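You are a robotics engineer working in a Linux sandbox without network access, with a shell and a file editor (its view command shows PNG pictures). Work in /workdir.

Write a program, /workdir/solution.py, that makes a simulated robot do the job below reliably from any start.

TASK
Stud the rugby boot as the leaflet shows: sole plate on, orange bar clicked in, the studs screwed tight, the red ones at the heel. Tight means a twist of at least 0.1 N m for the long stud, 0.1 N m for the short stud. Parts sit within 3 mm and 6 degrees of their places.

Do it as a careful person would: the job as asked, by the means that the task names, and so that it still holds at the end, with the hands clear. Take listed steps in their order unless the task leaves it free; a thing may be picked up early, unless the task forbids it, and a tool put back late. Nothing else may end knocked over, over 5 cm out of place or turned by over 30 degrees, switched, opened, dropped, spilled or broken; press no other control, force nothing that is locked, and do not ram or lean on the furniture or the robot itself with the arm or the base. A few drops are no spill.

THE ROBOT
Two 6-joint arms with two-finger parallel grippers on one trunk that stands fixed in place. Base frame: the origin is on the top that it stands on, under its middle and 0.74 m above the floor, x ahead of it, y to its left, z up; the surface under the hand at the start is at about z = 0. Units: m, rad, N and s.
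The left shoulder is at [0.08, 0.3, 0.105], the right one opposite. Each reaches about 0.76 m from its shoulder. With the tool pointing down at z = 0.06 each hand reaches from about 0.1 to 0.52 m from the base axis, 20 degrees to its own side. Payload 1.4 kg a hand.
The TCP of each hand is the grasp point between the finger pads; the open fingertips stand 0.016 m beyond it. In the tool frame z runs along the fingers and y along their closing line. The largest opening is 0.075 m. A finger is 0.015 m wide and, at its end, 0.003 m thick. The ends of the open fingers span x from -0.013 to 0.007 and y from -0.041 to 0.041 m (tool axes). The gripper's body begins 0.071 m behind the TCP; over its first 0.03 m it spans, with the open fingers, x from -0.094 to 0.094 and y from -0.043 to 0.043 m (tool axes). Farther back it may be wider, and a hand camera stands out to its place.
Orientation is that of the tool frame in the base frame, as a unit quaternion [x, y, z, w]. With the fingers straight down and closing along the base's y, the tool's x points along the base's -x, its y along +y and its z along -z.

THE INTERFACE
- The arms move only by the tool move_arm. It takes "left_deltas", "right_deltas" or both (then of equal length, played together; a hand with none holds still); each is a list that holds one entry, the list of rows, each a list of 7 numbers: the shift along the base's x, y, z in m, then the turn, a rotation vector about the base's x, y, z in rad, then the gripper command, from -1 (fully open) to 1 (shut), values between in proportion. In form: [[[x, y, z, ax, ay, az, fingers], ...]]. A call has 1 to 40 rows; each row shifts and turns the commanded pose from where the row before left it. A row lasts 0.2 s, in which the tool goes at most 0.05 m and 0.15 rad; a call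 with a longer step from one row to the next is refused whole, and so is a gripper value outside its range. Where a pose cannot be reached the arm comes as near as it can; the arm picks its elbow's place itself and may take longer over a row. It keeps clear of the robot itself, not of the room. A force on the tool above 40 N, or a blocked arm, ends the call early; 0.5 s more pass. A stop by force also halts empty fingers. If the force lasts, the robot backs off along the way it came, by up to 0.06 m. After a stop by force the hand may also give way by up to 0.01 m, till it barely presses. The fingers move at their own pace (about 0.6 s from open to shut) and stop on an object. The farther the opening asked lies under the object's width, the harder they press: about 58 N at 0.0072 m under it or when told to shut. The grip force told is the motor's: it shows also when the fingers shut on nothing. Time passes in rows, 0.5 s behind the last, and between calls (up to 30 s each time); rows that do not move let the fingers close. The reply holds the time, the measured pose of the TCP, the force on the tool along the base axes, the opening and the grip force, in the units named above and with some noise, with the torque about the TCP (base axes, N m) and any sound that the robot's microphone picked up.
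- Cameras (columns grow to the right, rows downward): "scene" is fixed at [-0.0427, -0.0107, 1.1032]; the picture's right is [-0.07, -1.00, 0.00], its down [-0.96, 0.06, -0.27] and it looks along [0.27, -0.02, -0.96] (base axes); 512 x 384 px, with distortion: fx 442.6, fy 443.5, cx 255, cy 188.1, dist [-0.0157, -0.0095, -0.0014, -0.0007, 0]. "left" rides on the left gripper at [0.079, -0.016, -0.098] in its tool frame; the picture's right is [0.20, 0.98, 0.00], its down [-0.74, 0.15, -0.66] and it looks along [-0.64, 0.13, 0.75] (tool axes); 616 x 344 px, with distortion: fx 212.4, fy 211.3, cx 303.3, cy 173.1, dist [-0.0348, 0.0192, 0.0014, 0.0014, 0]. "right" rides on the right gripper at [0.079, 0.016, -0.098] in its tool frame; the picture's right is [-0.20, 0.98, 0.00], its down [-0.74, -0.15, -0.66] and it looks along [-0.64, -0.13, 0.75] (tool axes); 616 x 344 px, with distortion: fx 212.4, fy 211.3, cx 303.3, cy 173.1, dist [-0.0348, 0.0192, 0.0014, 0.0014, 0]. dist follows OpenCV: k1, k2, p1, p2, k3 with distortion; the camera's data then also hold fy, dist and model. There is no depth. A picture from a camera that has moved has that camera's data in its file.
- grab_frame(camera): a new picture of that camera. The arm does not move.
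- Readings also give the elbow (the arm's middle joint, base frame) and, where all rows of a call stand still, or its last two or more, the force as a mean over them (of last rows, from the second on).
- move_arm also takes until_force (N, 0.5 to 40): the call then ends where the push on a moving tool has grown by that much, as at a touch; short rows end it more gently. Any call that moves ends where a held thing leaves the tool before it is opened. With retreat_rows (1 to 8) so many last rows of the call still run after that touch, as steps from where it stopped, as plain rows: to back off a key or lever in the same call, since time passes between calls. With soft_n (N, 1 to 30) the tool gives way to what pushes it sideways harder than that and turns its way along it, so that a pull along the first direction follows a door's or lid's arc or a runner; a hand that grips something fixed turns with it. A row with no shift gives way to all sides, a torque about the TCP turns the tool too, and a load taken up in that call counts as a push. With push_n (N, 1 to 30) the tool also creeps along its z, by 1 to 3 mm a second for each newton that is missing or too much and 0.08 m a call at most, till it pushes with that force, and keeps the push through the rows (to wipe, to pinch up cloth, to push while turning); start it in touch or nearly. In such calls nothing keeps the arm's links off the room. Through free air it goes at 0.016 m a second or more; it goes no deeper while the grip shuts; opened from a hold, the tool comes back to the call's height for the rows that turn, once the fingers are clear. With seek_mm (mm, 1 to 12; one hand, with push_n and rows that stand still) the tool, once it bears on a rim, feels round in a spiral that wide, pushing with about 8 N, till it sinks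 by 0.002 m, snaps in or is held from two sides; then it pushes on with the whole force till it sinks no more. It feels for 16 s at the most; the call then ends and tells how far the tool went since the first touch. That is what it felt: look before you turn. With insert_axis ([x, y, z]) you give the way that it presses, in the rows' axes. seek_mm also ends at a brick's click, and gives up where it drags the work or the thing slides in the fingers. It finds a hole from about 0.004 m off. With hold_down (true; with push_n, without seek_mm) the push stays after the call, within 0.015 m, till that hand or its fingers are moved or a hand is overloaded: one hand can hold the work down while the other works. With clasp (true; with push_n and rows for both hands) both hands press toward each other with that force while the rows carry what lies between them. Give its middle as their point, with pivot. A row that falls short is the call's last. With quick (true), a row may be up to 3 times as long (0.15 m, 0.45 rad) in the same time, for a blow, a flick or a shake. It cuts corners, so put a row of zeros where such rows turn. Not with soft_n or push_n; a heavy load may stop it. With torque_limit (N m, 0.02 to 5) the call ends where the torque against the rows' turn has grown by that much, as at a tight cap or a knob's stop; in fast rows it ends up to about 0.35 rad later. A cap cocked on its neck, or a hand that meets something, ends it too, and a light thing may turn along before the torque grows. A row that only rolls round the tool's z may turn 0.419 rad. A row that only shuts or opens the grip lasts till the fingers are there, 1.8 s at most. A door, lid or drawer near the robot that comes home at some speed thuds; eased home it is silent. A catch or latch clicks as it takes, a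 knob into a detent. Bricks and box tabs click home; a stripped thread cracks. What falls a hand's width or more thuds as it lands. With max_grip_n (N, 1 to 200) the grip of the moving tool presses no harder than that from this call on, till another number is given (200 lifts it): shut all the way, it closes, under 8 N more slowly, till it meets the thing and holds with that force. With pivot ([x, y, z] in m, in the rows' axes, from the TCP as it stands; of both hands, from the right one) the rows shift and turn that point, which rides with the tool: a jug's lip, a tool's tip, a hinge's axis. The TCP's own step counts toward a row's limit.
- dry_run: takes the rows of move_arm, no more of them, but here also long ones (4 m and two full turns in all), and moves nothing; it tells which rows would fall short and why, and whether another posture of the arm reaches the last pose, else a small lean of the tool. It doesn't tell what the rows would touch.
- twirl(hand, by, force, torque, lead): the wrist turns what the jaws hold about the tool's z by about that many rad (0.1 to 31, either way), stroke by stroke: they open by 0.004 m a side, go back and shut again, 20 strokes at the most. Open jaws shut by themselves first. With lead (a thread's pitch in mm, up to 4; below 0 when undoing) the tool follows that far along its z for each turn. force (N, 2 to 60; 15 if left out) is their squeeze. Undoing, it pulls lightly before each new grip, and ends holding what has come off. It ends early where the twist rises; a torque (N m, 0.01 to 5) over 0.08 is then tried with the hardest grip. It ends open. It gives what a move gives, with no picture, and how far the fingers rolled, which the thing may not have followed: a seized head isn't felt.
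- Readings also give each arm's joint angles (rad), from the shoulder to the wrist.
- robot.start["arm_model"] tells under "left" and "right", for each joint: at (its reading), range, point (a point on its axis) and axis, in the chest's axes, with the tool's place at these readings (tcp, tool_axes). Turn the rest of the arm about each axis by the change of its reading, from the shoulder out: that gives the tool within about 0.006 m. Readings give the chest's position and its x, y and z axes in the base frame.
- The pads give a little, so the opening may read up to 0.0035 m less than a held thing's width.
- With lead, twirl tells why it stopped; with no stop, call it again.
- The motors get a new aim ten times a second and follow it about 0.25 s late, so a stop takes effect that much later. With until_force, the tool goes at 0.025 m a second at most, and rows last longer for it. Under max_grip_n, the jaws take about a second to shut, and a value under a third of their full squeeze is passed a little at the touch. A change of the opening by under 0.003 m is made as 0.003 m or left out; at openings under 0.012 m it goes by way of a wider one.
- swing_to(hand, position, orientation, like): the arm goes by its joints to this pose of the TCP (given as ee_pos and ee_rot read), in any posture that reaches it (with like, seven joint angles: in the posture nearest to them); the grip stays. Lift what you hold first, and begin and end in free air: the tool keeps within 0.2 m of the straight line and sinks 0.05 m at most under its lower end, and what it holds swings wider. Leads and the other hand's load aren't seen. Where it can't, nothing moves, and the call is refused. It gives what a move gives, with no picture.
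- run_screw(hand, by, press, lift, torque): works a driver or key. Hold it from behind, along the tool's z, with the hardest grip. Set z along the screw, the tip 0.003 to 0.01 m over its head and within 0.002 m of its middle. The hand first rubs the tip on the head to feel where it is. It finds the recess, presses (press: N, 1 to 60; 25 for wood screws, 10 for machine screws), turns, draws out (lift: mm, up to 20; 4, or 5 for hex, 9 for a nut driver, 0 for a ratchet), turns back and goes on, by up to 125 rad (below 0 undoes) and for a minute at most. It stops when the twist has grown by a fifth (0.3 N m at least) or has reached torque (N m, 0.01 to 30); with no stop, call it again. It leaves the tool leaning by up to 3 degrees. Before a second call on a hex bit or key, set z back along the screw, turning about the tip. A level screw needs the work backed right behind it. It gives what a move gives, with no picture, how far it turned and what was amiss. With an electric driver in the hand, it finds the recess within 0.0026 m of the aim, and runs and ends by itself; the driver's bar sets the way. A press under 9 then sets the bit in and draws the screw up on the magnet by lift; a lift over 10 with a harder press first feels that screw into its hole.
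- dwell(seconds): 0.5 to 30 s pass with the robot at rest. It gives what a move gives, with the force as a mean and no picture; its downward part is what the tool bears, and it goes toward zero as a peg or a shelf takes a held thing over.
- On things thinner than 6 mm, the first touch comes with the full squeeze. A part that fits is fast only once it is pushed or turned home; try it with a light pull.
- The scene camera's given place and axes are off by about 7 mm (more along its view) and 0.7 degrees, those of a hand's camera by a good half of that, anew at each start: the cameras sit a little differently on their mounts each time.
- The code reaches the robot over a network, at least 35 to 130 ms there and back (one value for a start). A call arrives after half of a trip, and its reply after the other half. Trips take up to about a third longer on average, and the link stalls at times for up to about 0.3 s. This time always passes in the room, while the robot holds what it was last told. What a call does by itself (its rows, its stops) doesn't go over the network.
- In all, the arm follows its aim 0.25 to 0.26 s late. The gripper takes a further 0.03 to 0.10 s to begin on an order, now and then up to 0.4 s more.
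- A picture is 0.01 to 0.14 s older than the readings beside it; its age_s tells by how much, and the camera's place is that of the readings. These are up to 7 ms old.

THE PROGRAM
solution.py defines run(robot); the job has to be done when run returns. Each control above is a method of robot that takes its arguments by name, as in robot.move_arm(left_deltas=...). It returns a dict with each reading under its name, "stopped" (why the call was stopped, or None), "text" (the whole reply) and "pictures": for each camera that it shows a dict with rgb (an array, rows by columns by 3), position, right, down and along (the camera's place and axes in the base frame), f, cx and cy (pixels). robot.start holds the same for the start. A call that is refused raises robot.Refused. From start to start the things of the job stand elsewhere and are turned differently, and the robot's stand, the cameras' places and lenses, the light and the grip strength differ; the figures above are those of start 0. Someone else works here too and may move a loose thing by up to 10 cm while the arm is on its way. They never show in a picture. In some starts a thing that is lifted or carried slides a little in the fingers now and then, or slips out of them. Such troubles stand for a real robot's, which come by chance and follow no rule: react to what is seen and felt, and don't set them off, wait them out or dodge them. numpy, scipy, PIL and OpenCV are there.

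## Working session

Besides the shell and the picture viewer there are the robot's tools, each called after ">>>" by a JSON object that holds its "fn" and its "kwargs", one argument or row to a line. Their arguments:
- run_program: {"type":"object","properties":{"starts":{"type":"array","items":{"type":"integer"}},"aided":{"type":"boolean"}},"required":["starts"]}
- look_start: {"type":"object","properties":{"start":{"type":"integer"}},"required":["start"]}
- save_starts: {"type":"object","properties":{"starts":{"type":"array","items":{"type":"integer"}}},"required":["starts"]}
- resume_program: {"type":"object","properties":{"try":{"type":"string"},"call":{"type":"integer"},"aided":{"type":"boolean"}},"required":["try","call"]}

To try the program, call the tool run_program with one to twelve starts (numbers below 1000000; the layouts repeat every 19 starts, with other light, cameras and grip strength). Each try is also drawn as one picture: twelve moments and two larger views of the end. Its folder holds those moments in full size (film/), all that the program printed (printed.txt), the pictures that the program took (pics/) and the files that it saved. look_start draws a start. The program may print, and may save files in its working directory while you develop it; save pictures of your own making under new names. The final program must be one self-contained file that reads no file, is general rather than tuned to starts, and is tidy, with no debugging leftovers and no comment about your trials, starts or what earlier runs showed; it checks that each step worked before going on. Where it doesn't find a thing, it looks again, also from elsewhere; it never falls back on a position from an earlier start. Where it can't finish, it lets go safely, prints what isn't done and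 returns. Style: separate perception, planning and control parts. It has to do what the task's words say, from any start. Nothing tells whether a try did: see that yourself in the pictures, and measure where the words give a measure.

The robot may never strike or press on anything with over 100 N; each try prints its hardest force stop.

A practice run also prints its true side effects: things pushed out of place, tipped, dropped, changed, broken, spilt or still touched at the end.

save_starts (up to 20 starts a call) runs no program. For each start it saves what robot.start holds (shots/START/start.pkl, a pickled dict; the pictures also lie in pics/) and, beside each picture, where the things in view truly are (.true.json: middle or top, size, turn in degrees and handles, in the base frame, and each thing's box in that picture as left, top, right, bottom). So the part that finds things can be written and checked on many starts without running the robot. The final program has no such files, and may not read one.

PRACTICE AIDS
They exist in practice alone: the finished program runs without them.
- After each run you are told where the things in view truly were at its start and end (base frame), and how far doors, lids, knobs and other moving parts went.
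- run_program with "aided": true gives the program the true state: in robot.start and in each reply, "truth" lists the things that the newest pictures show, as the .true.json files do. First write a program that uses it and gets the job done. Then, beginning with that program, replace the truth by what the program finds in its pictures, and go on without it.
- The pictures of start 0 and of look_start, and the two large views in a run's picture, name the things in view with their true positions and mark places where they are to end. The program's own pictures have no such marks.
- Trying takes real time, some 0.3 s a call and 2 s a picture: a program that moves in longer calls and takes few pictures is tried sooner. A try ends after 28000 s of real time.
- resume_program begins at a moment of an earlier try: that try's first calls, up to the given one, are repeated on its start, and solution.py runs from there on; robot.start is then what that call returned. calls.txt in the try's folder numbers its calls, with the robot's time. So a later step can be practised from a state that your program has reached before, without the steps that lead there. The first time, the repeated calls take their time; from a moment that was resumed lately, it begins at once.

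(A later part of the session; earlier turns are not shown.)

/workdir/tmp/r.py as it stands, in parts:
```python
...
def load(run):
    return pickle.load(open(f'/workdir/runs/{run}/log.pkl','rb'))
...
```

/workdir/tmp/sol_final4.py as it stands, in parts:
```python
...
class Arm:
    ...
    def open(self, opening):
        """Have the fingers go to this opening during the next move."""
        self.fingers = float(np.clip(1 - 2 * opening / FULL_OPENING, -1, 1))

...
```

```bash
cd /workdir && cat dev/p9_grips.py
```

```text
# ======================================================================================
# Planning: where to look from, how to grip and where to put down
# ======================================================================================

LEANS = np.radians(np.arange(-35, 85, 5))
YAWS = np.radians(np.arange(0, 360, 10))
OPENINGS = {"plate": 0.025, "bar": 0.032, "long": 0.032, "short": 0.032}
STROKE_OPENING = 0.028
# Where the fingertips reach on the plate and on the bar, and how high above a stud's seat or the table.
GRIP_POINTS = {"plate": MM * np.array([-37, -1.1, -4.5]), "bar": MM * np.array([0, 0, 7.5])}
RAILS = np.outer([-0.0145, 0.0145], Y)          # beside the slot; only there has the plate two parallel faces
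TIP_HEIGHT = 0.0022
STROKE_HEIGHT = 0.0038          # lower, they are wedged between stud and plate; higher, they slide off the hex
STUD_PINCH = 0.008 * Z
ENTERED = SHANK - 0.002          # height of a stud's seat over the plate when its thread begins to catch
CATCH, STROKE = np.radians(40), np.radians(60)
GOOD_EASE, POOR_EASE = 0.45, 0.1
SHOVE, SHOVE_OPENING = 0.025, 0.012          # how far the holder may be pushed aside, and with what fingers


@dataclass
class Move:
    """How an arm takes a thing, and the tool's pose where it leaves it: in its seat, or on the table on the way."""
    arm: object
    take: np.ndarray
    opening: float
    leave: np.ndarray
    merit: float
    final: bool = True


class Shove(Move):
    """The fingers go from the one pose to the other, and push the holder before them."""


@dataclass
class Screwing:
    """A stud in its hole: a yaw at which the fingers face its flats, how far they turned it, how often missed it."""
    kind: str
    hole: np.ndarray
    flats: float
    turned: float = 0.0
    misses: int = 0

    @property
    def height(self):
        return max(ENTERED - PITCH * self.turned / (2 * np.pi), 0)

    def tool(self, centre, yaw, lean):
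        return pinching(centre + (STROKE_HEIGHT + 0.5 * self.height) * Z, tool_axes(yaw, lean))

    def facing(self, yaw):
        """The yaw that faces two flats and leaves most of a stroke that may begin at `yaw`."""
        return yaw + 0.1 - (yaw + 0.1 - self.flats) % STROKE


def yaw_of(tool):
    return heading(np.cross(tool[:3, 1], Z))


def footing(part):
    """A frame at the point that the fingertips reach when they grip a thing, with x along the thing."""
    if part.kind == "plate":
        return part.T @ pose(GRIP_POINTS["plate"])
    if part.kind == "bar":
        point = apply(part.T, GRIP_POINTS[part.kind])
        return flat_pose(*point[:2], heading(part.T[:, 0]), point[2])
    if part.on_end:
        return pose(part.T[:3, 3] + TIP_HEIGHT * Z)
    return flat_pose(*apply(part.T, STUD_PINCH)[:2], heading(part.T[:, 2]), part.ground + TIP_HEIGHT)


def worst_in_turn(ease, turn):
    """For each of YAWS (last axis), the least ease on a clockwise turn from it."""
    return np.min([np.roll(ease, k, axis=-1) for k in range(round(turn / YAWS[1]) + 1)], axis=0)


def takes(part, direct=True):
    """Tool poses that grip a thing, with their openings and awkwardness. Only `direct` ones can seat it."""
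    leans, usual = LEANS[LEANS < 0.9], OPENINGS[part.kind]
    ways = [(point, yaw, 0, usual, 0) for point in (RAILS if part.kind == "plate" else [0 * Z])
            for yaw in ((0, np.pi) if part.kind in GRIP_POINTS else (0,))]
    if part.kind == "plate" and not direct:
        ways += [((a + b) / 2 - GRIP_POINTS["plate"] * (1, 1, 0), heading(a - b) + side, 0, norm(a - b) - 0.003, 0.6)
                 for a, b in (HOLES[[2, 4]], HOLES[[3, 5]]) for side in (-np.pi / 2, np.pi / 2)]
    elif part.kind == "bar" and not direct:
        ways = [(slide * X + (0.013 * abs(roll) - 0.005) * Z, yaw + skew, roll, usual,
                 8 * abs(slide) + abs(roll) + abs(skew))
                for slide in (0, -0.02, 0.02) for yaw in (0, np.pi)
                for skew in (0, -0.25, 0.25) for roll in (0, -0.2, 0.2)]
    elif part.kind in STUD_LENGTH and part.on_end:
        ways = [(0 * Z, yaw, 0, usual, 0) for yaw in YAWS]
        leans = LEANS[abs(LEANS - 0.57) < 0.14] if direct else leans
    elif not direct:
        ways = [(0.015 * abs(roll) * Z - 0.002 * X + slide * direction(yaw), yaw, roll,
                 usual + 0.008 * (abs(np.sin(yaw)) > 0.6),
                 0.2 * abs(np.sin(yaw)) + 0.3 * abs(np.sin(2 * yaw)) + abs(roll) + 30 * abs(slide))
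                for yaw in np.radians(np.arange(0, 360, 15))
                for roll in 0.15 * np.arange(-2, 3) for slide in (0, -0.004, 0.004) if abs(slide * np.sin(yaw)) < 0.003]
    found = [(footing(part) @ pinching(point, rot(roll * direction(yaw)) @ tool_axes(yaw, lean)), opening, awkward)
             for point, yaw, roll, opening, awkward in ways for lean in leans]
    return [np.array(column) for column in zip(*found)]


def rightings(part):
    """Like `takes`, for an upset thing; and with each grip the pose that tips the thing most of a quarter turn back."""
    point, found = apply(part.T, 0.004 * Z), []
    for yaw in heading(part.T[:, 0]) + np.array([-np.pi / 2, np.pi / 2]) if part.kind == "bar" else YAWS:
        for leans in itertools.permutations((-0.5, -0.35, 0.7, 0.85), 2):
            take, hold = (at(point, tool_axes(yaw, lean)) for lean in leans)
            take = shifted(take, max(part.ground + TIP_HEIGHT - lowest(take), 0) * Z)
            tipped = hold @ inv(take) @ part.T
            floor = min(apply(tipped, PIECES[part.kind].model.corners)[:, 2].min(), lowest(hold) - TIP_HEIGHT)
            if tipped[2, 2] - part.T[2, 2] > 0.6:
                found.append((take, 0.072 if part.kind == "bar" else OPENINGS[part.kind],
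                              1.35 - abs(leans[0] - leans[1]), shifted(hold, (part.ground - floor) * Z)))
    return [np.array(column) for column in zip(*found)]


def varied(tools, merit, count):
    """The indices of the best of some poses, without those that are turned much like a better one."""
    chosen, merit = [], merit.copy()
    while len(chosen) < count and merit.max() > 0:
        chosen.append(merit.argmax())
        merit[(tools[:, :3, :3] * tools[chosen[-1], :3, :3]).sum((1, 2)) > 1 + 2 * np.cos(0.16)] = 0
    return chosen


class Planner:
    """Chooses viewpoints and grips in the scene as it is known; grips that failed count for less."""

    def __init__(self, scene):
        self.scene, self.arms, self.failed = scene, scene.arms, []
        self.leeway = 0.0          # how far a finger may push small loose things aside
        self.shoved = False          # once is all that the holder is pushed, so that it stays near its place

    def obstacles(self, arm, part=None, resting=False):
        """All that an arm must keep clear of, but for one thing. The other arm may be taken as `resting`."""
        boxes = [box.shrunk(self.leeway * (name == "holder")) for name, own in self.scene.furniture().items()
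                 if not (part and name == part.kind) for box in own]
        other = next(other for other in self.arms if other is not arm)
        shape, q = other.shape(), other.rest if resting else other.q
        foot = [top - depth * Z for top in (other.chain.base, other.chain.frames(q)[0][0])
                for depth in (0, 0.025, 0.05)]
        centres, radii = [*shape.balls(q[None])[0], *foot], [*(shape.radii + 0.02), *[0.066] * len(foot)]
        for kind, spots in self.scene.spots.items():
            for point in spots:
                if not (part and kind == part.kind and norm((point - part.middle)[:2]) < PIECES[kind].radius):
                    centres.append(point)
                    radii.append(PIECES[kind].radius - self.leeway)
        return boxes + [Balls(centres, radii)]

    def ease(self, arm, tools, openings, part=None, **options):
        obstacles, openings = self.obstacles(arm, part, True), np.broadcast_to(openings, tools.shape[:-2])
        ease = np.zeros(openings.shape)
        for opening in np.unique(openings):
            ease[openings == opening] = arm.shape(opening, ()).ease(tools[openings == opening], obstacles, **options)
        for move in self.failed:
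            apart = norm((tools - move.take)[..., :3, 3]) / 0.04 + norm((tools - move.take)[..., :3, 2]) / 0.3
            ease *= 1 - 0.6 * np.exp(-apart ** 2) * (move.arm is arm)
        return ease

    def viewpoint(self, arm, point, distance, side=None, slant=0.45):
        """Joints that have the camera look at a point, as nearly as may be toward `side` and this far off the
        vertical, with what they cost."""
        lens, obstacles = arm.calibration.lens(), self.obstacles(arm, resting=True)
        spots = [apply(lens, distance * far * np.array([0, -0.3, 0.954])) for far in (1, 1.25, 1.6)]
        poses = np.array([at(point, tool_axes(yaw, lean), spot)
                          for spot in spots for yaw in YAWS[::2] for lean in LEANS[::2]])
        q = arm.motors(poses)
        easy = (arm.chain.slack(q) > 0.06) & (abs(q[:, 0]) < 1.9)
        poses, q = poses[easy], q[easy]
        if not len(q):
            return None, np.inf
        way = point - (poses @ lens)[:, :3, 3]
        far, way = norm(way), way / norm(way)[:, None]
        sight = point - way[:, None] * np.linspace(0.045, distance, 12)[:, None]
        cost = abs(np.arccos(-way[:, 2]) - slant) + norm((q - arm.q) * JOINT_WEIGHT) + 2 * (far / distance - 1)
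        cost += 0 if side is None else 0.5 * abs(wrap(np.arctan2(way[:, 1], way[:, 0]) - side))
        cost += 5 * (np.min([obstacle.distance(sight).min(1) for obstacle in obstacles], axis=0) < 0.012)
        cost[arm.shape(FULL_OPENING, ()).clearance(q, obstacles) < 0.015] = np.inf
        return q[cost.argmin()], cost.min()

    def entries(self, arm, hole):
        """For each of LEANS, the best pose in which to set a stud in a hole and turn it till it catches."""
        tools = np.array([[at(hole + ENTERED * Z + STUD_PINCH, tool_axes(yaw, lean)) for yaw in YAWS]
                          for lean in LEANS])
        ease = worst_in_turn(self.ease(arm, tools, OPENINGS["long"], rises=(0, 0.05)), CATCH)
        ease *= 0.7 + 0.1 * np.maximum(worst_in_turn(ease, YAWS[1]) + np.roll(ease, -1, axis=1), 0)
        return tools[np.arange(len(LEANS)), ease.argmax(1)], ease.max(1)

    def stroke(self, arm, hole):
        """The yaw and lean at which to begin the strokes that screw a stud down, and their ease."""
        leans = LEANS[abs(LEANS - 0.6) < 0.2]
        tools = np.array([[pinching(hole + STROKE_HEIGHT * Z, tool_axes(yaw, lean)) for yaw in YAWS] for lean in leans])
        ease = worst_in_turn(self.ease(arm, tools, STROKE_OPENING), STROKE + 2 * YAWS[1])
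        swing = np.nan_to_num(abs(arm.motors(np.roll(tools, 4, axis=1))[..., 4]))
        i, k = np.unravel_index((ease - 0.3 * swing - abs(leans - 0.55)[:, None]).argmax(), ease.shape)
        return YAWS[k] - YAWS[1], leans[i], ease[i, k]

    def next_faces(self, part, move):
        """A grip on an upright stud, turned from its corners toward its flats as far as is easy."""
        angles = np.radians([0, -20, 20, -30, 30])
        tools = np.array([turned(move.take, angle * Z, part.middle) for angle in angles])
        return tools[(self.ease(move.arm, tools, move.opening, part).clip(0, GOOD_EASE) * angles ** 2).argmax()]

    def seating(self, arm, part, tools, seat, entries):
        """For grips on a thing, the tool's poses with the thing in its seat, and their merit."""
        if part.kind in GRIP_POINTS:
            seats = [seat, seat @ flat_pose(0, 0, np.pi)][:2 if part.kind == "bar" else 1]
            leaves = np.array([T @ inv(part.T) @ tools for T in seats])
            ease = self.ease(arm, leaves, OPENINGS[part.kind], part if part.kind == "plate" else None, rises=(0, 0.05))
            ease *= 1 - 0.6 * abs(np.arcsin(tools[:, 2, 0]) + 0.45)
            return leaves[ease.argmax(0), np.arange(len(tools))], ease.max(0)
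        axis = part.T[:3, 2] @ tools[:, :3, :3]
        lean = np.arctan2(-axis[:, 0], -axis[:, 2])
        merit = np.interp(lean, LEANS, entries[1], -1, -1) * (1 - 0.6 * abs(lean - 0.55)).clip(0.1)
        return entries[0][abs(lean[:, None] - LEANS).argmin(1)], merit

    def direct(self, arm, parts, seat, entries):
        """For each of several poses of a thing, the best move that takes it straight to its seat."""
        tools, openings, _ = takes(parts[0])
        leaves, merit = self.seating(arm, parts[0], tools, seat, entries)
        keep = merit >= min(0, merit.max())
        tools = np.array([part.T for part in parts])[:, None] @ inv(parts[0].T) @ tools[keep]
        ease = self.ease(arm, tools, openings[keep], parts[0])
        total = np.minimum(ease, merit[keep]) * (0.7 + 0.1 * (ease + merit[keep]).clip(0))
        return [Move(arm, own[k], openings[keep][k], leaves[keep][k], row[k])
                for own, row, k in zip(tools, total, total.argmax(1))]

    def stagings(self, part):
        """The thing as it would lie in free places of the bench, turned in all ways."""
        obstacles, places = self.obstacles(self.arms[0], part, True), []
        if part.kind == "plate":
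            lying, outline = pose(PLATE_THICKNESS * Z), np.c_[PLATE_OUTLINE, np.zeros(len(PLATE_OUTLINE))]
            room, cell, yaws = 0.015, 0.02, YAWS
        else:
            bottom = apply(part.T, PIECES[part.kind].model.corners)[:, 2].min()
            lying, outline = pose((*-part.middle[:2], -bottom)) @ part.T, np.zeros((1, 3))
            room, cell, yaws = PIECES[part.kind].radius + 0.035, 0.045, YAWS[::3]
        grid = plan_grid(((0.14, 0.65), (-0.495, 0.5)), cell).reshape(-1, 3)
        for yaw in yaws:
            rims = grid[:, None] + apply(flat_pose(0, 0, yaw) @ lying, outline)
            gap = np.min([obstacle.distance(rims) for obstacle in obstacles], axis=0)
            free = (gap > room) & self.scene.on_bench(rims, 2 * room)
            places += [Part(part.kind, flat_pose(x, y, yaw) @ lying, 0) for x, y, _ in grid[free.all(1)]]
        return places

    def shift(self, part, places, onward, tools, openings, awkward, holds=None):
        """The best move that takes a thing by one of these grips to one of these places, each with its merit."""
        order, holds = np.argsort(-onward)[:600 if part.kind == "plate" else 150], tools if holds is None else holds
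        carries, best = np.array([places[i].T for i in order]).reshape(-1, 4, 4) @ inv(part.T), None
        for arm in self.arms if places else ():
            ease = self.ease(arm, tools, openings, part) * (1 - np.minimum(awkward, 0.8))
            for k in varied(tools, ease, 16):
                leaves = carries @ holds[k]
                merits = np.array([self.ease(arm, leaves, openings[k], part), onward[order], 0 * order + ease[k]])
                merit = 0.1 * merits.min(0) * (3 + merits.sum(0).clip(0) / 2 - 2 * norm((leaves - tools[k])[:, :3, 3]))
                if best is None or merit.max() > best.merit:
                    best = Move(arm, tools[k], openings[k], leaves[merit.argmax()], merit.max(), False)
        return best

    def moves(self, part, seat):
        """Moves that bring a thing to its seat or, if those are hard, to a place from where they are easier.
        It is not sure how a small part lies on the plate, so that one goes to the table first."""
        entries = {arm: None if part.kind in GRIP_POINTS else self.entries(arm, seat[:3, 3]) for arm in self.arms}
        stray = part.kind in PIECES and part.ground > ALOFT
        moves = [self.direct(arm, [part], seat, entries[arm])[0] for arm in self.arms if not stray]
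        if stray or max(move.merit for move in moves) < GOOD_EASE:
            places = self.stagings(part)
            onward = np.max([[move.merit for move in self.direct(arm, [part] + places, seat, entries[arm])[1:]]
                             for arm in self.arms], axis=0)
            moves.append(self.shift(part, places, onward, *takes(part, direct=False)))
        return moves

    def tippings(self, part):
        """Moves that tip an upset thing back or, if those are hard, bring it to a place where they are easier."""
        places, ways = self.stagings(part), rightings(part)
        moves = [self.shift(part, places, 1 + 0.01 * np.sin(np.arange(len(places))), *ways)]
        if moves[0] is None or moves[0].merit < 0.5 * GOOD_EASE:
            tools = np.array([place.T for place in places]).reshape(-1, 1, 4, 4) @ inv(part.T) @ ways[0]
            onward = np.max([self.ease(arm, tools, ways[1], part).max(1) for arm in self.arms], axis=0)
            moves.append(self.shift(part, places, onward, *takes(part, direct=False)))
        return moves

    def move(self, part, seat):
        """The best next move for a thing on its way to its seat; None if there is none. The plate may be seen
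        a little too low to be gripped clear of the table, so it is planned for as lying on it."""
        lift = max(MM - part.ground, 0) if part.kind == "plate" else 0
        part = Part(part.kind, shifted(part.T, lift * Z), part.ground + lift)
        for self.leeway in (0, 0.004, 0.008):
            moves = self.tippings(part) if part.upset else self.moves(part, seat)
            moves = [move for move in moves if move and move.merit > 0]
            if moves:
                break
        self.leeway = 0.0
        for move in moves:
            move.take = shifted(move.take, -lift * Z)
        return max(moves, key=lambda move: move.merit, default=None)

    def shove(self, part, seat, merit):
        """A push of the holder away from a thing beside it, if that makes for a move of far more merit."""
        T = self.scene.frame("holder")
        beside = apply(inv(T), part.middle)[:2]
        k = (abs(beside) - HOLDER_HALF).argmax()
        if not 0 < abs(beside[k]) - HOLDER_HALF[k] < 0.04:
            return None
        way, gap = -np.sign(beside[k]) * T[:3, k], 0.014
        middle = T[:3, 3] - (HOLDER_HALF[k] + gap) * way + (0.004 - HOLDER_TOP) * Z
        tools, off = map(np.array, zip(*[(pinching(middle + off * T[:3, 1 - k], tool_axes(yaw, lean)), off)
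                                         for off in 0.01 * np.arange(-2, 3) for yaw in YAWS for lean in LEANS[2:13]]))
        after = Planner(self.scene.with_holder_shifted(SHOVE * way))
        ease = np.array([np.minimum(self.ease(arm, tools, SHOVE_OPENING),
                                    after.ease(arm, pose(SHOVE * way) @ tools, SHOVE_OPENING)) for arm in self.arms])
        i, j = np.unravel_index((ease.clip(max=1) - 15 * abs(off)).argmax(), ease.shape)
        rim, move = apply(after.scene.frame("holder"), KINDS["holder"].model.outline.points), after.move(part, seat)
        room = min(box.distance(rim).min() for name, boxes in self.scene.furniture().items() if name != "holder"
                   for box in boxes)
        if room > 0.004 and ease[i, j] > POOR_EASE and move and move.merit > 2 * merit:
            leave = shifted(tools[j], (SHOVE + 0.6 * gap) * way)
            return Shove(self.arms[i], tools[j], SHOVE_OPENING, leave, ease[i, j], False)
        return None

    def next_move(self, part, seat):
        """The best move for a thing or, if that is poor, perhaps a push that makes room for it."""
        move = self.move(part, seat)
        merit = move.merit if move else 0
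        if merit < POOR_EASE and part.kind in PIECES and "holder" in self.scene.things and not self.shoved:
            return self.shove(part, seat, merit) or move
        return move


def facing_like(seen, part):
    """A bar is the same either way round; this turns it to face as it did before."""
    if seen.kind == "bar" and seen.T[:3, 0] @ part.T[:3, 0] < 0:
        seen.T = seen.T @ flat_pose(0, 0, np.pi)
    return seen


def centred(held, kind):
    """A thing's pose in the tool frame once the fingers have squared it up between them."""
    point = GRIP_POINTS.get(kind, STUD_PINCH)
    if kind == "plate":
        point = min(point + RAILS, key=lambda rail: abs(apply(held, rail)[1]))
    up = held[:3, 2] * (1, 0, 1)
    if norm(up) < 0.9 or (kind in GRIP_POINTS and abs(held[1, 1]) < 0.9):
        return held
    across = Y * (np.sign(held[1, 1]) if kind in GRIP_POINTS else 1)
    R = np.column_stack([np.cross(across, up / norm(up)), across, up / norm(up)])
    return at(apply(held, point) * (1, 0, 1), R, point)


def load_balls(kind, held):
    """Balls round a thing in the hand."""
    if kind == "plate":
        centres, radius = np.c_[PLATE_OUTLINE, np.full(len(PLATE_OUTLINE), -0.002)][::2], 0.006
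    elif kind == "bar":
        centres, radius = np.array([(x, 0, 0.006) for x in (-0.024, -0.012, 0, 0.012, 0.024)]), 0.009
    else:
        centres, radius = np.outer([0.001, 0.012], Z), 0.01
    return np.c_[apply(held, centres), np.full(len(centres), radius)]


class HoleSearch:
    """Where a hole may lie round its expected place, given the taps that missed it. Its place is least sure
    in the direction in which the camera looks."""

    CATCHES = 0.0011          # how near a tap has to be

    def __init__(self, yaw, doubt):
        steps = np.arange(-0.012, 0.0121, 0.00025)
        self.offsets = np.stack(np.meshgrid(steps, steps, [0.0], indexing="ij"), axis=-1)[:, :, 0]
        self.belief = (1 + norm(self.offsets @ rot(yaw * Z) / (doubt, 0.0008 + 0.1 * doubt, 1)) ** 2 / 5) ** -3.5

    def missed(self, offset, surely):
        self.belief *= 1 - surely / (1 + (norm((self.offsets - offset)[..., :2]) / self.CATCHES) ** 6)

    def likeliest(self):
        chance = cv2.GaussianBlur(self.belief, (0, 0), 2.5)
        return self.offsets[np.unravel_index(chance.argmax(), chance.shape)]
```

```bash
cd /workdir && grep -n "PLATE_OUTLINE\b" dev/*.py | head; grep -n -A12 "^PIECES" dev/p*.py | head -40; cat dev/y13.py; cat tmp/seg.py; python - <<'E'
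import pickle
for r in ('068_start235','068_start7'):
    L=pickle.load(open(f'runs/{r}/log.pkl','rb'))
    print(type(L), len(L))
    for e in L:
        s=str(e)
        if 'spots' in s[:80]:
            print(s[:1500]); print()
E
```

```text
dev/p4_parts.py:8:PLATE_OUTLINE = MM * np.array([
dev/p4_parts.py:60:    "plate": Kind(Slab(line_edges(PLATE_OUTLINE, 0.007, WHITE, True), PLATE_THICKNESS,
dev/p4b_spots.py:151:    outline = np.round((PLATE_OUTLINE - points[0, 0, :2]) / MM).astype(np.int32)[:, ::-1]
dev/p9_grips.py:236:            lying, outline = pose(PLATE_THICKNESS * Z), np.c_[PLATE_OUTLINE, np.zeros(len(PLATE_OUTLINE))]
dev/p9_grips.py:357:        centres, radius = np.c_[PLATE_OUTLINE, np.full(len(PLATE_OUTLINE), -0.002)][::2], 0.006
dev/p4b_spots.py:45:PIECES = {
dev/p4b_spots.py-46-    "long": Piece(stud_solid(STUD_LENGTH["long"]), 0.009 * Z, 0.014, 20,
dev/p4b_spots.py-47-                  ((100, 30, 0), (106, 0, 0.5), (180, 0, 6), (49, 30, 6), (0, 0, 6))),
dev/p4b_spots.py-48-    "short": Piece(stud_solid(STUD_LENGTH["short"]), 0.007 * Z, 0.013, 16,
dev/p4b_spots.py-49-                   ((90, 30, 0), (105, 30, 1.5), (112, 0, 1.5), (180, 0, 6), (49, 30, 6), (0, 0, 6))),
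dev/p4b_spots.py-50-    "bar": Piece(Solid([BAR_CORNERS], 0.003), 0.007 * Z, 0.031, 45, ((0, 0, 0), (90, 90, 8), (180, 0, 12))),
dev/p4b_spots.py-51-}
dev/p4b_spots.py-52-
dev/p4b_spots.py-53-
dev/p4b_spots.py-54-@dataclass
dev/p4b_spots.py-55-class Part:
dev/p4b_spots.py-56-    """A thing to pick up: its pose, the height of what it rests on, and its scores for each way of lying."""
dev/p4b_spots.py-57-    kind: str

# only the survey and the plate; logs the known spots with each plan
_nm=Planner.next_move
def next_move(s,part,seat):
    note('spots',{k:np.round(v,3).tolist() for k,v in s.scene.spots.items()},{k:np.round(v,3).tolist() for k,v in s.scene.hints.items()})
    return _nm(s,part,seat)
Planner.next_move=next_move
def work(robot):
    job=Job(robot); job.attempt(job.survey)
    print('result',job.attempt(job.fit_plate))
    job.attempt(job.park)
import pickle,sys,numpy as np
np.set_printoptions(precision=3,suppress=True,linewidth=200)
L=pickle.load(open(f'/workdir/runs/{sys.argv[1]}/log.pkl','rb')); a,b=float(sys.argv[2]),float(sys.argv[3])
for k,e in L:
    if k=='start' or not a<=e['clock']<=b: continue
    if k=='play': print('  %.0f play'%e['clock'],e['hand'][0],'n',len(e['aims']),'q',e['q'],'tcp',e['tool'][:3,3],'op %.1f F %.0f'%(e['opening']*1e3,np.linalg.norm(e['force'])),(e['stopped'] or '')[:40],e['text'][:int(sys.argv[4]) if len(sys.argv)>4 else 60])
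    elif k=='note':
        x=e['a']
        if e['tag']=='plan':
            p,m=x; print('%.0f plan'%e['clock'],p['kind'],p['middle'],'tilt %.0f'%np.degrees(np.arccos(np.clip(p['T'][2,2],-1,1))),'score %.0f'%p['score'],m and (m['hand'],round(m['merit'],2),m['final'],m['take'][:3,2]),[(t['centre'],t['tilt']) for t in e['truth'] if np.linalg.norm(np.array(t['centre'])-p['middle'])<0.03])
        elif e['tag'] in('trouble','floor','gripped','not there','pulled'): print('%.0f'%e['clock'],e['tag'],x)
<class 'list'> 96
('note', {'tag': 'spots', 'a': [{'long': [[0.163, -0.098, 0.012], [0.218, 0.017, 0.027]], 'short': [[0.25, -0.05, 0.012], [0.158, 0.105, 0.012], [0.215, 0.145, 0.012], [0.15, -0.22, 0.012]], 'bar': [[0.368, 0.372, 0.012]]}, {'long': [], 'short': [[0.333, -0.118, 0.012]], 'bar': []}], 'clock': 88.0, 'truth': [{'name': 'sole plate', 'centre': [0.512, 0.452, 0.015], 'size': [0.284, 0.099, 0.005], 'yaw': -15.0, 'tilt': 0, 'foot_top_z': [0.012, 0.017]}, {'name': 'torsion bar', 'centre': [0.382, 0.372, 0.007], 'size': [0.06, 0.014, 0.014], 'yaw': 158.0, 'tilt': 0, 'foot_top_z': [0.0, 0.014]}, {'name': 'long stud', 'centre': [0.226, 0.018, 0.022], 'size': [0.017, 0.02, 0.028], 'yaw': -135.0, 'tilt': 0, 'foot_top_z': [0.008, 0.036]}, {'name': 'long stud', 'centre': [0.168, -0.101, 0.009], 'size': [0.017, 0.02, 0.028], 'yaw': 126.0, 'tilt': 100, 'foot_top_z': [-0.002, 0.019]}, {'name': 'short stud', 'centre': [0.221, 0.143, 0.009], 'size': [0.017, 0.02, 0.024], 'yaw': 73.0, 'tilt': 90, 'foot_top_z': [0.0, 0.017]}, {'name': 'short stud', 'centre': [0.167, 0.106, 0.009], 'size': [0.017, 0.02, 0.024], 'yaw': -176.0, 'tilt': 90, 'foot_top_z': [0.0, 0.017]}, {'name': 'short stud', 'centre': [0.259, -0.049, 0.009], 'size': [0.017, 0.02, 0.024], 'yaw': -148.0, 'tilt': 90, 'foot_top_z':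 [0.0, 0.017]}, {'name': 'short stud', 'centre': [0.156, -0.221, 0.009], 'size': [0.017, 0.02, 0.024], 'yaw': -43.0, 'tilt': 90, 'foot_top_z': [0.0, 0.017]}, {'name': 'sole plate rest', 'centre': [0.513, 0.456,

('note', {'tag': 'spots', 'a': [{'long': [[0.163, -0.098, 0.012], [0.218, 0.017, 0.027]], 'short': [[0.25, -0.05, 0.012], [0.158, 0.105, 0.012], [0.215, 0.145, 0.012], [0.15, -0.22, 0.012]], 'bar': [[0.368, 0.372, 0.012]]}, {'long': [], 'short': [[0.333, -0.118, 0.012]], 'bar': []}], 'clock': 117.8, 'truth': [{'name': 'sole plate', 'centre': [0.345, 0.422, 0.013], 'size': [0.284, 0.099, 0.005], 'yaw': -59.0, 'tilt': 5, 'foot_top_z': [-0.002, 0.027]}, {'name': 'torsion bar', 'centre': [0.384, 0.372, 0.007], 'size': [0.06, 0.014, 0.014], 'yaw': 158.0, 'tilt': 0, 'foot_top_z': [0.0, 0.014]}, {'name': 'long stud', 'centre': [0.226, 0.018, 0.022], 'size': [0.017, 0.02, 0.028], 'yaw': -135.0, 'tilt': 0, 'foot_top_z': [0.008, 0.036]}, {'name': 'long stud', 'centre': [0.168, -0.101, 0.009], 'size': [0.017, 0.02, 0.028], 'yaw': 126.0, 'tilt': 100, 'foot_top_z': [-0.002, 0.019]}, {'name': 'short stud', 'centre': [0.221, 0.143, 0.009], 'size': [0.017, 0.02, 0.024], 'yaw': 73.0, 'tilt': 90, 'foot_top_z': [0.0, 0.017]}, {'name': 'short stud', 'centre': [0.167, 0.106, 0.009], 'size': [0.017, 0.02, 0.024], 'yaw': -176.0, 'tilt': 90, 'foot_top_z': [0.0, 0.017]}, {'name': 'short stud', 'centre': [0.259, -0.049, 0.009], 'size': [0.017, 0.02, 0.024], 'yaw': -148.0, 'tilt': 90, 'foot_top_z': [0.0, 0.017]}, {'name': 'short stud', 'centre': [0.156, -0.221, 0.009], 'size': [0.017, 0.02, 0.024], 'yaw': -43.0, 'tilt': 90, 'foot_top_z': [0.0, 0.017]}, {'name': 'sole plate rest', 'centre': [0.513, 0.45

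<class 'list'> 89
('note', {'tag': 'spots', 'a': [{'long': [[0.165, -0.098, 0.012], [0.223, 0.017, 0.027]], 'short': [[0.253, -0.05, 0.012], [0.155, -0.223, 0.012], [0.16, 0.105, 0.012], [0.218, 0.145, 0.012]], 'bar': [[0.373, 0.37, 0.012]]}, {'long': [], 'short': [[0.45, -0.238, 0.012]], 'bar': []}], 'clock': 91.2, 'truth': [{'name': 'sole plate', 'centre': [0.512, 0.452, 0.015], 'size': [0.284, 0.099, 0.005], 'yaw': -15.0, 'tilt': 0, 'foot_top_z': [0.012, 0.017]}, {'name': 'torsion bar', 'centre': [0.382, 0.372, 0.007], 'size': [0.06, 0.014, 0.014], 'yaw': 158.0, 'tilt': 0, 'foot_top_z': [0.0, 0.014]}, {'name': 'long stud', 'centre': [0.168, -0.101, 0.009], 'size': [0.017, 0.02, 0.028], 'yaw': 126.0, 'tilt': 100, 'foot_top_z': [-0.002, 0.019]}, {'name': 'short stud', 'centre': [0.221, 0.143, 0.009], 'size': [0.017, 0.02, 0.024], 'yaw': 73.0, 'tilt': 90, 'foot_top_z': [0.0, 0.017]}, {'name': 'short stud', 'centre': [0.167, 0.106, 0.009], 'size': [0.017, 0.02, 0.024], 'yaw': -176.0, 'tilt': 90, 'foot_top_z': [0.0, 0.017]}, {'name': 'short stud', 'centre': [0.259, -0.049, 0.009], 'size': [0.017, 0.02, 0.024], 'yaw': -148.0, 'tilt': 90, 'foot_top_z': [0.0, 0.017]}, {'name': 'short stud', 'centre': [0.156, -0.221, 0.009], 'size': [0.017, 0.02, 0.024], 'yaw': -43.0, 'tilt': 90, 'foot_top_z': [0.0, 0.017]}, {'name': 'sole plate rest', 'centre': [0.513, 0.456, 0.006], 'size': [0.182, 0.09, 0.012], 'yaw': -15.0, 'tilt': 0, 'foot_top_z': [0.0, 0.012]}], 'tools': {'left': array([[-0.73749911, -0.640476

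('note', {'tag': 'spots', 'a': [{'long': [[0.165, -0.098, 0.012], [0.223, 0.017, 0.027]], 'short': [[0.253, -0.05, 0.012], [0.155, -0.223, 0.012], [0.16, 0.105, 0.012], [0.218, 0.145, 0.012]], 'bar': [[0.373, 0.37, 0.012]]}, {'long': [], 'short': [[0.45, -0.238, 0.012]], 'bar': []}], 'clock': 125.0, 'truth': [{'name': 'sole plate', 'centre': [0.359, 0.404, 0.014], 'size': [0.284, 0.099, 0.005], 'yaw': -68.0, 'tilt': 6, 'foot_top_z': [-0.003, 0.032]}, {'name': 'torsion bar', 'centre': [0.384, 0.371, 0.007], 'size': [0.06, 0.014, 0.014], 'yaw': 158.0, 'tilt': 0, 'foot_top_z': [0.0, 0.014]}, {'name': 'long stud', 'centre': [0.168, -0.101, 0.009], 'size': [0.017, 0.02, 0.028], 'yaw': 126.0, 'tilt': 100, 'foot_top_z': [-0.002, 0.019]}, {'name': 'short stud', 'centre': [0.221, 0.143, 0.009], 'size': [0.017, 0.02, 0.024], 'yaw': 73.0, 'tilt': 90, 'foot_top_z': [0.0, 0.017]}, {'name': 'short stud', 'centre': [0.167, 0.106, 0.009], 'size': [0.017, 0.02, 0.024], 'yaw': -176.0, 'tilt': 90, 'foot_top_z': [0.0, 0.017]}, {'name': 'short stud', 'centre': [0.259, -0.049, 0.009], 'size': [0.017, 0.02, 0.024], 'yaw': -148.0, 'tilt': 90, 'foot_top_z': [0.0, 0.017]}, {'name': 'short stud', 'centre': [0.156, -0.221, 0.009], 'size': [0.017, 0.02, 0.024], 'yaw': -43.0, 'tilt': 90, 'foot_top_z': [0.0, 0.017]}, {'name': 'sole plate rest', 'centre': [0.513, 0.456, 0.006], 'size': [0.182, 0.09, 0.012], 'yaw': -15.0, 'tilt': 0, 'foot_top_z': [0.0, 0.012]}], 'tools': {'left': array([[-0.16748545,  0.9856
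```

```bash
cd /workdir && sed -n 1,30p dev/p4_parts.py; cat tmp/h4.py; cat mk; cat tmp/l6.py
```

```text
# ======================================================================================
# Perception: what the things look like
# ======================================================================================

WHITE, WARM = (0, 0, 1), (1, 0, -1)
# Plate and boot share a frame: x toward the toe, z = 0 at the top of the seated plate and of the inserts.
PLATE_OUTLINE = MM * np.array([
    (-143.7, 5.3), (-143.8, -5.4), (-137, -20.4), (-129.6, -26.7), (-120, -31.5), (-102.4, -34.4),
    (-86.7, -33.9), (-74.8, -31.4), (-46.1, -23), (-35, -22.8), (-21.4, -27.2), (7.6, -42.5), (26.2, -49),
    (39.8, -51.7), (65.4, -52.9), (77.1, -52.4), (92.6, -49.1), (110.6, -44), (125.1, -36.8), (134.5, -27.5),
    (140.2, -15.7), (140.2, -4.2), (133.9, 8.5), (125.4, 17.7), (116.1, 24.7), (101.5, 32.5), (79.8, 40.9),
    (66.3, 43.7), (42.2, 46.2), (29.3, 45.3), (15.6, 41.9), (6.5, 38.3), (-20.6, 23.9), (-34.2, 20.4),
    (-46.7, 21.6), (-72.6, 30.8), (-85, 33.8), (-97.8, 34.8), (-112.3, 33.2), (-121, 31.1), (-129.4, 26.9),
    (-136.8, 20.7)])
INSOLE_OUTLINE = MM * np.array([
    (-126.9, 0), (-123, -8.5), (-115.2, -13.2), (-96.1, -16.4), (-38.8, -17.8), (-9.6, -22.7), (20.6, -29.4),
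    (43.2, -33.3), (72.2, -34.1), (93.4, -30), (110.8, -23.9), (119.5, -17.5), (123.6, -10.2), (120.3, -3.6),
    (114.6, 2.8), (105.3, 9.7), (76.6, 22.4), (59.9, 25.6), (35.6, 27.9), (13.2, 24.1), (-8.2, 19), (-27.2, 16.4),
    (-45.8, 15.9), (-64, 16.6), (-92.5, 17), (-114.8, 13.6), (-123, 8.8)])
INSOLE_DEPTH = 0.0045
HOLES = MM * np.array([(-106.9, 21.5, 0), (-106.9, -21.5, 0), (35.3, 27.4, 0), (35.3, -32.6, 0),
                       (94.8, 18.2, 0), (94.8, -31.8, 0)])
SLOT, SLOT_HALF = MM * np.array([-38.7, -1.1, 0]), MM * np.array([30.4, 7.3])
PLATE_THICKNESS = 0.005
HOLDER_HALF = MM * np.array([79.7, 54.7])
HOLDER_TOP = 0.015
HOLDER_HOLES = MM * np.array([(x, y, 0) for x in (-52, 0, 52) for y in (-27, 27)])
LEAFLET_SIZE = (0.42, 0.297)
LEAFLET_LEAN = np.radians(27)
import sys; sys.path.insert(0,'/workdir/tmp')
from hard import *
import solution
np.set_printoptions(precision=3,suppress=True,linewidth=200)
def case2(run,clock):
    f=f'/workdir/runs/{run}/log.pkl'; L=pickle.load(open(f,'rb')); r=R(); r.start=L[0][1]
    for p in r.start['pictures'].values(): p['rgb']=np.zeros((384,512,3),np.uint8)
    job=Job(r); e=[e for k,e in L if k=='note' and e['tag']=='plan' and abs(e['clock']-clock)<2][0]; p=e['a'][0]
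    for k,T in e['things'].items(): job.scene.things[k]=Thing(k,T,KINDS[k].spread)
    job.scene.fixtures["board"] = [Box(job.scene.frame("boot"), *BACKBOARD)]
    for a in job.arms:
        a.q=a.rest.copy(); a.calibration.values=[x for k,x in L if k=='view' and x['hand']==a.hand and x['clock']<=clock+2][-1]['values']
    seen={}
    for k,x in L:
        if k=='view' and x['clock']<=clock+2:
            for t in x['truth']:
                kind={'long stud':'long','short stud':'short'}.get(t['name'])
                if kind and x['clock']>clock-200: seen[(kind,tuple(np.round(np.array(t['centre'][:2])/0.03)))]=np.array(t['centre'])
    for (kind,_),c in seen.items(): job.scene.spots[kind].append(c)
    part=Part(p['kind'],p['T'],p['ground']); job.scene.remember(part.kind,part.middle)
    return job,part
def show(tag,m,part):
    if m is None: print('   ',tag,None); return
    off=inv(footing(part))@m.take
    print('   ',tag,type(m).__name__,m.arm.hand,'merit %.3f'%m.merit,m.final,'open %.3f'%m.opening,'z',m.take[:3,2],'lean %.2f'%-np.arcsin(m.take[2,0]),'y.ax %.2f'%abs(m.take[:3,1]@part.T[:3,2]),'to',m.leave[:3,3],flush=True)
CASES=(('065_start214',176),('065_start5',181),('065_start6',90),('065_start44',88),('065_start25',91),('063_start226',None))
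if __name__=='__main__':
  for run,clock in CASES:
    if clock is None:
        L=pickle.load(open(f'/workdir/runs/{run}/log.pkl','rb')); clock=[e['clock'] for k,e in L if k=='note' and e['tag']=='plan' and e['a'][0]['middle'][0]<0.145][0]
    job,part=case2(run,clock); P=job.planner; seat=job.scene.frame('boot')@pose(HOLES[1]); print(run,clock,part.middle,part.T[:3,2])
    show('best',P.move(part,seat),part)
    tools,op,awk=takes(part,False)
    for P.leeway in (0,0.004):
      for arm in job.arms:
        ease=P.ease(arm,tools,op,part); m=ease*(1-np.minimum(awk,0.8)); ax=abs(tools[:,:3,1]@part.T[:3,2])
        for name,sel in (('cross',ax<0.55),('skew',(ax>=0.55)&(ax<0.93)),('axial',ax>=0.93)):
            k=np.flatnonzero(sel)[m[sel].argmax()]
            if m[k]>0: print('       ',P.leeway,arm.hand,name,'ease %.2f awk %.2f'%(ease[k],awk[k]),'lean %.2f'%-np.arcsin(tools[k][2,0]),'ax %.2f'%ax[k])
    P.leeway=0
#!/bin/bash
cd /workdir; cat $(cat parts.txt) dev/dbg.py "$@" > solution.py; python -c "import solution"
import pickle,sys,glob,numpy as np
np.set_printoptions(precision=3,suppress=True,linewidth=200)
for f in sorted(glob.glob(f'runs/{sys.argv[1]}_start*/log.pkl')):
    L=pickle.load(open(f,'rb')); print(f)
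    for k,e in L:
        if k!='note': continue
        if e['tag']=='plan':
            p,m=e['a']; print('  %4.0f plan'%e['clock'],p['kind'],p['middle'],m and (m['hand'],round(float(m['merit']),3),m['final'],round(float(m['opening']),3),'z',m['take'][:3,2],'y.ax %.2f'%abs(m['take'][:3,1]@p['T'][:3,2])))
        elif e['tag'] in('gripped','trouble','gone','not there','overview'): print('  %4.0f   '%e['clock'],e['tag'],str(e['a'][-1])[:80])
```

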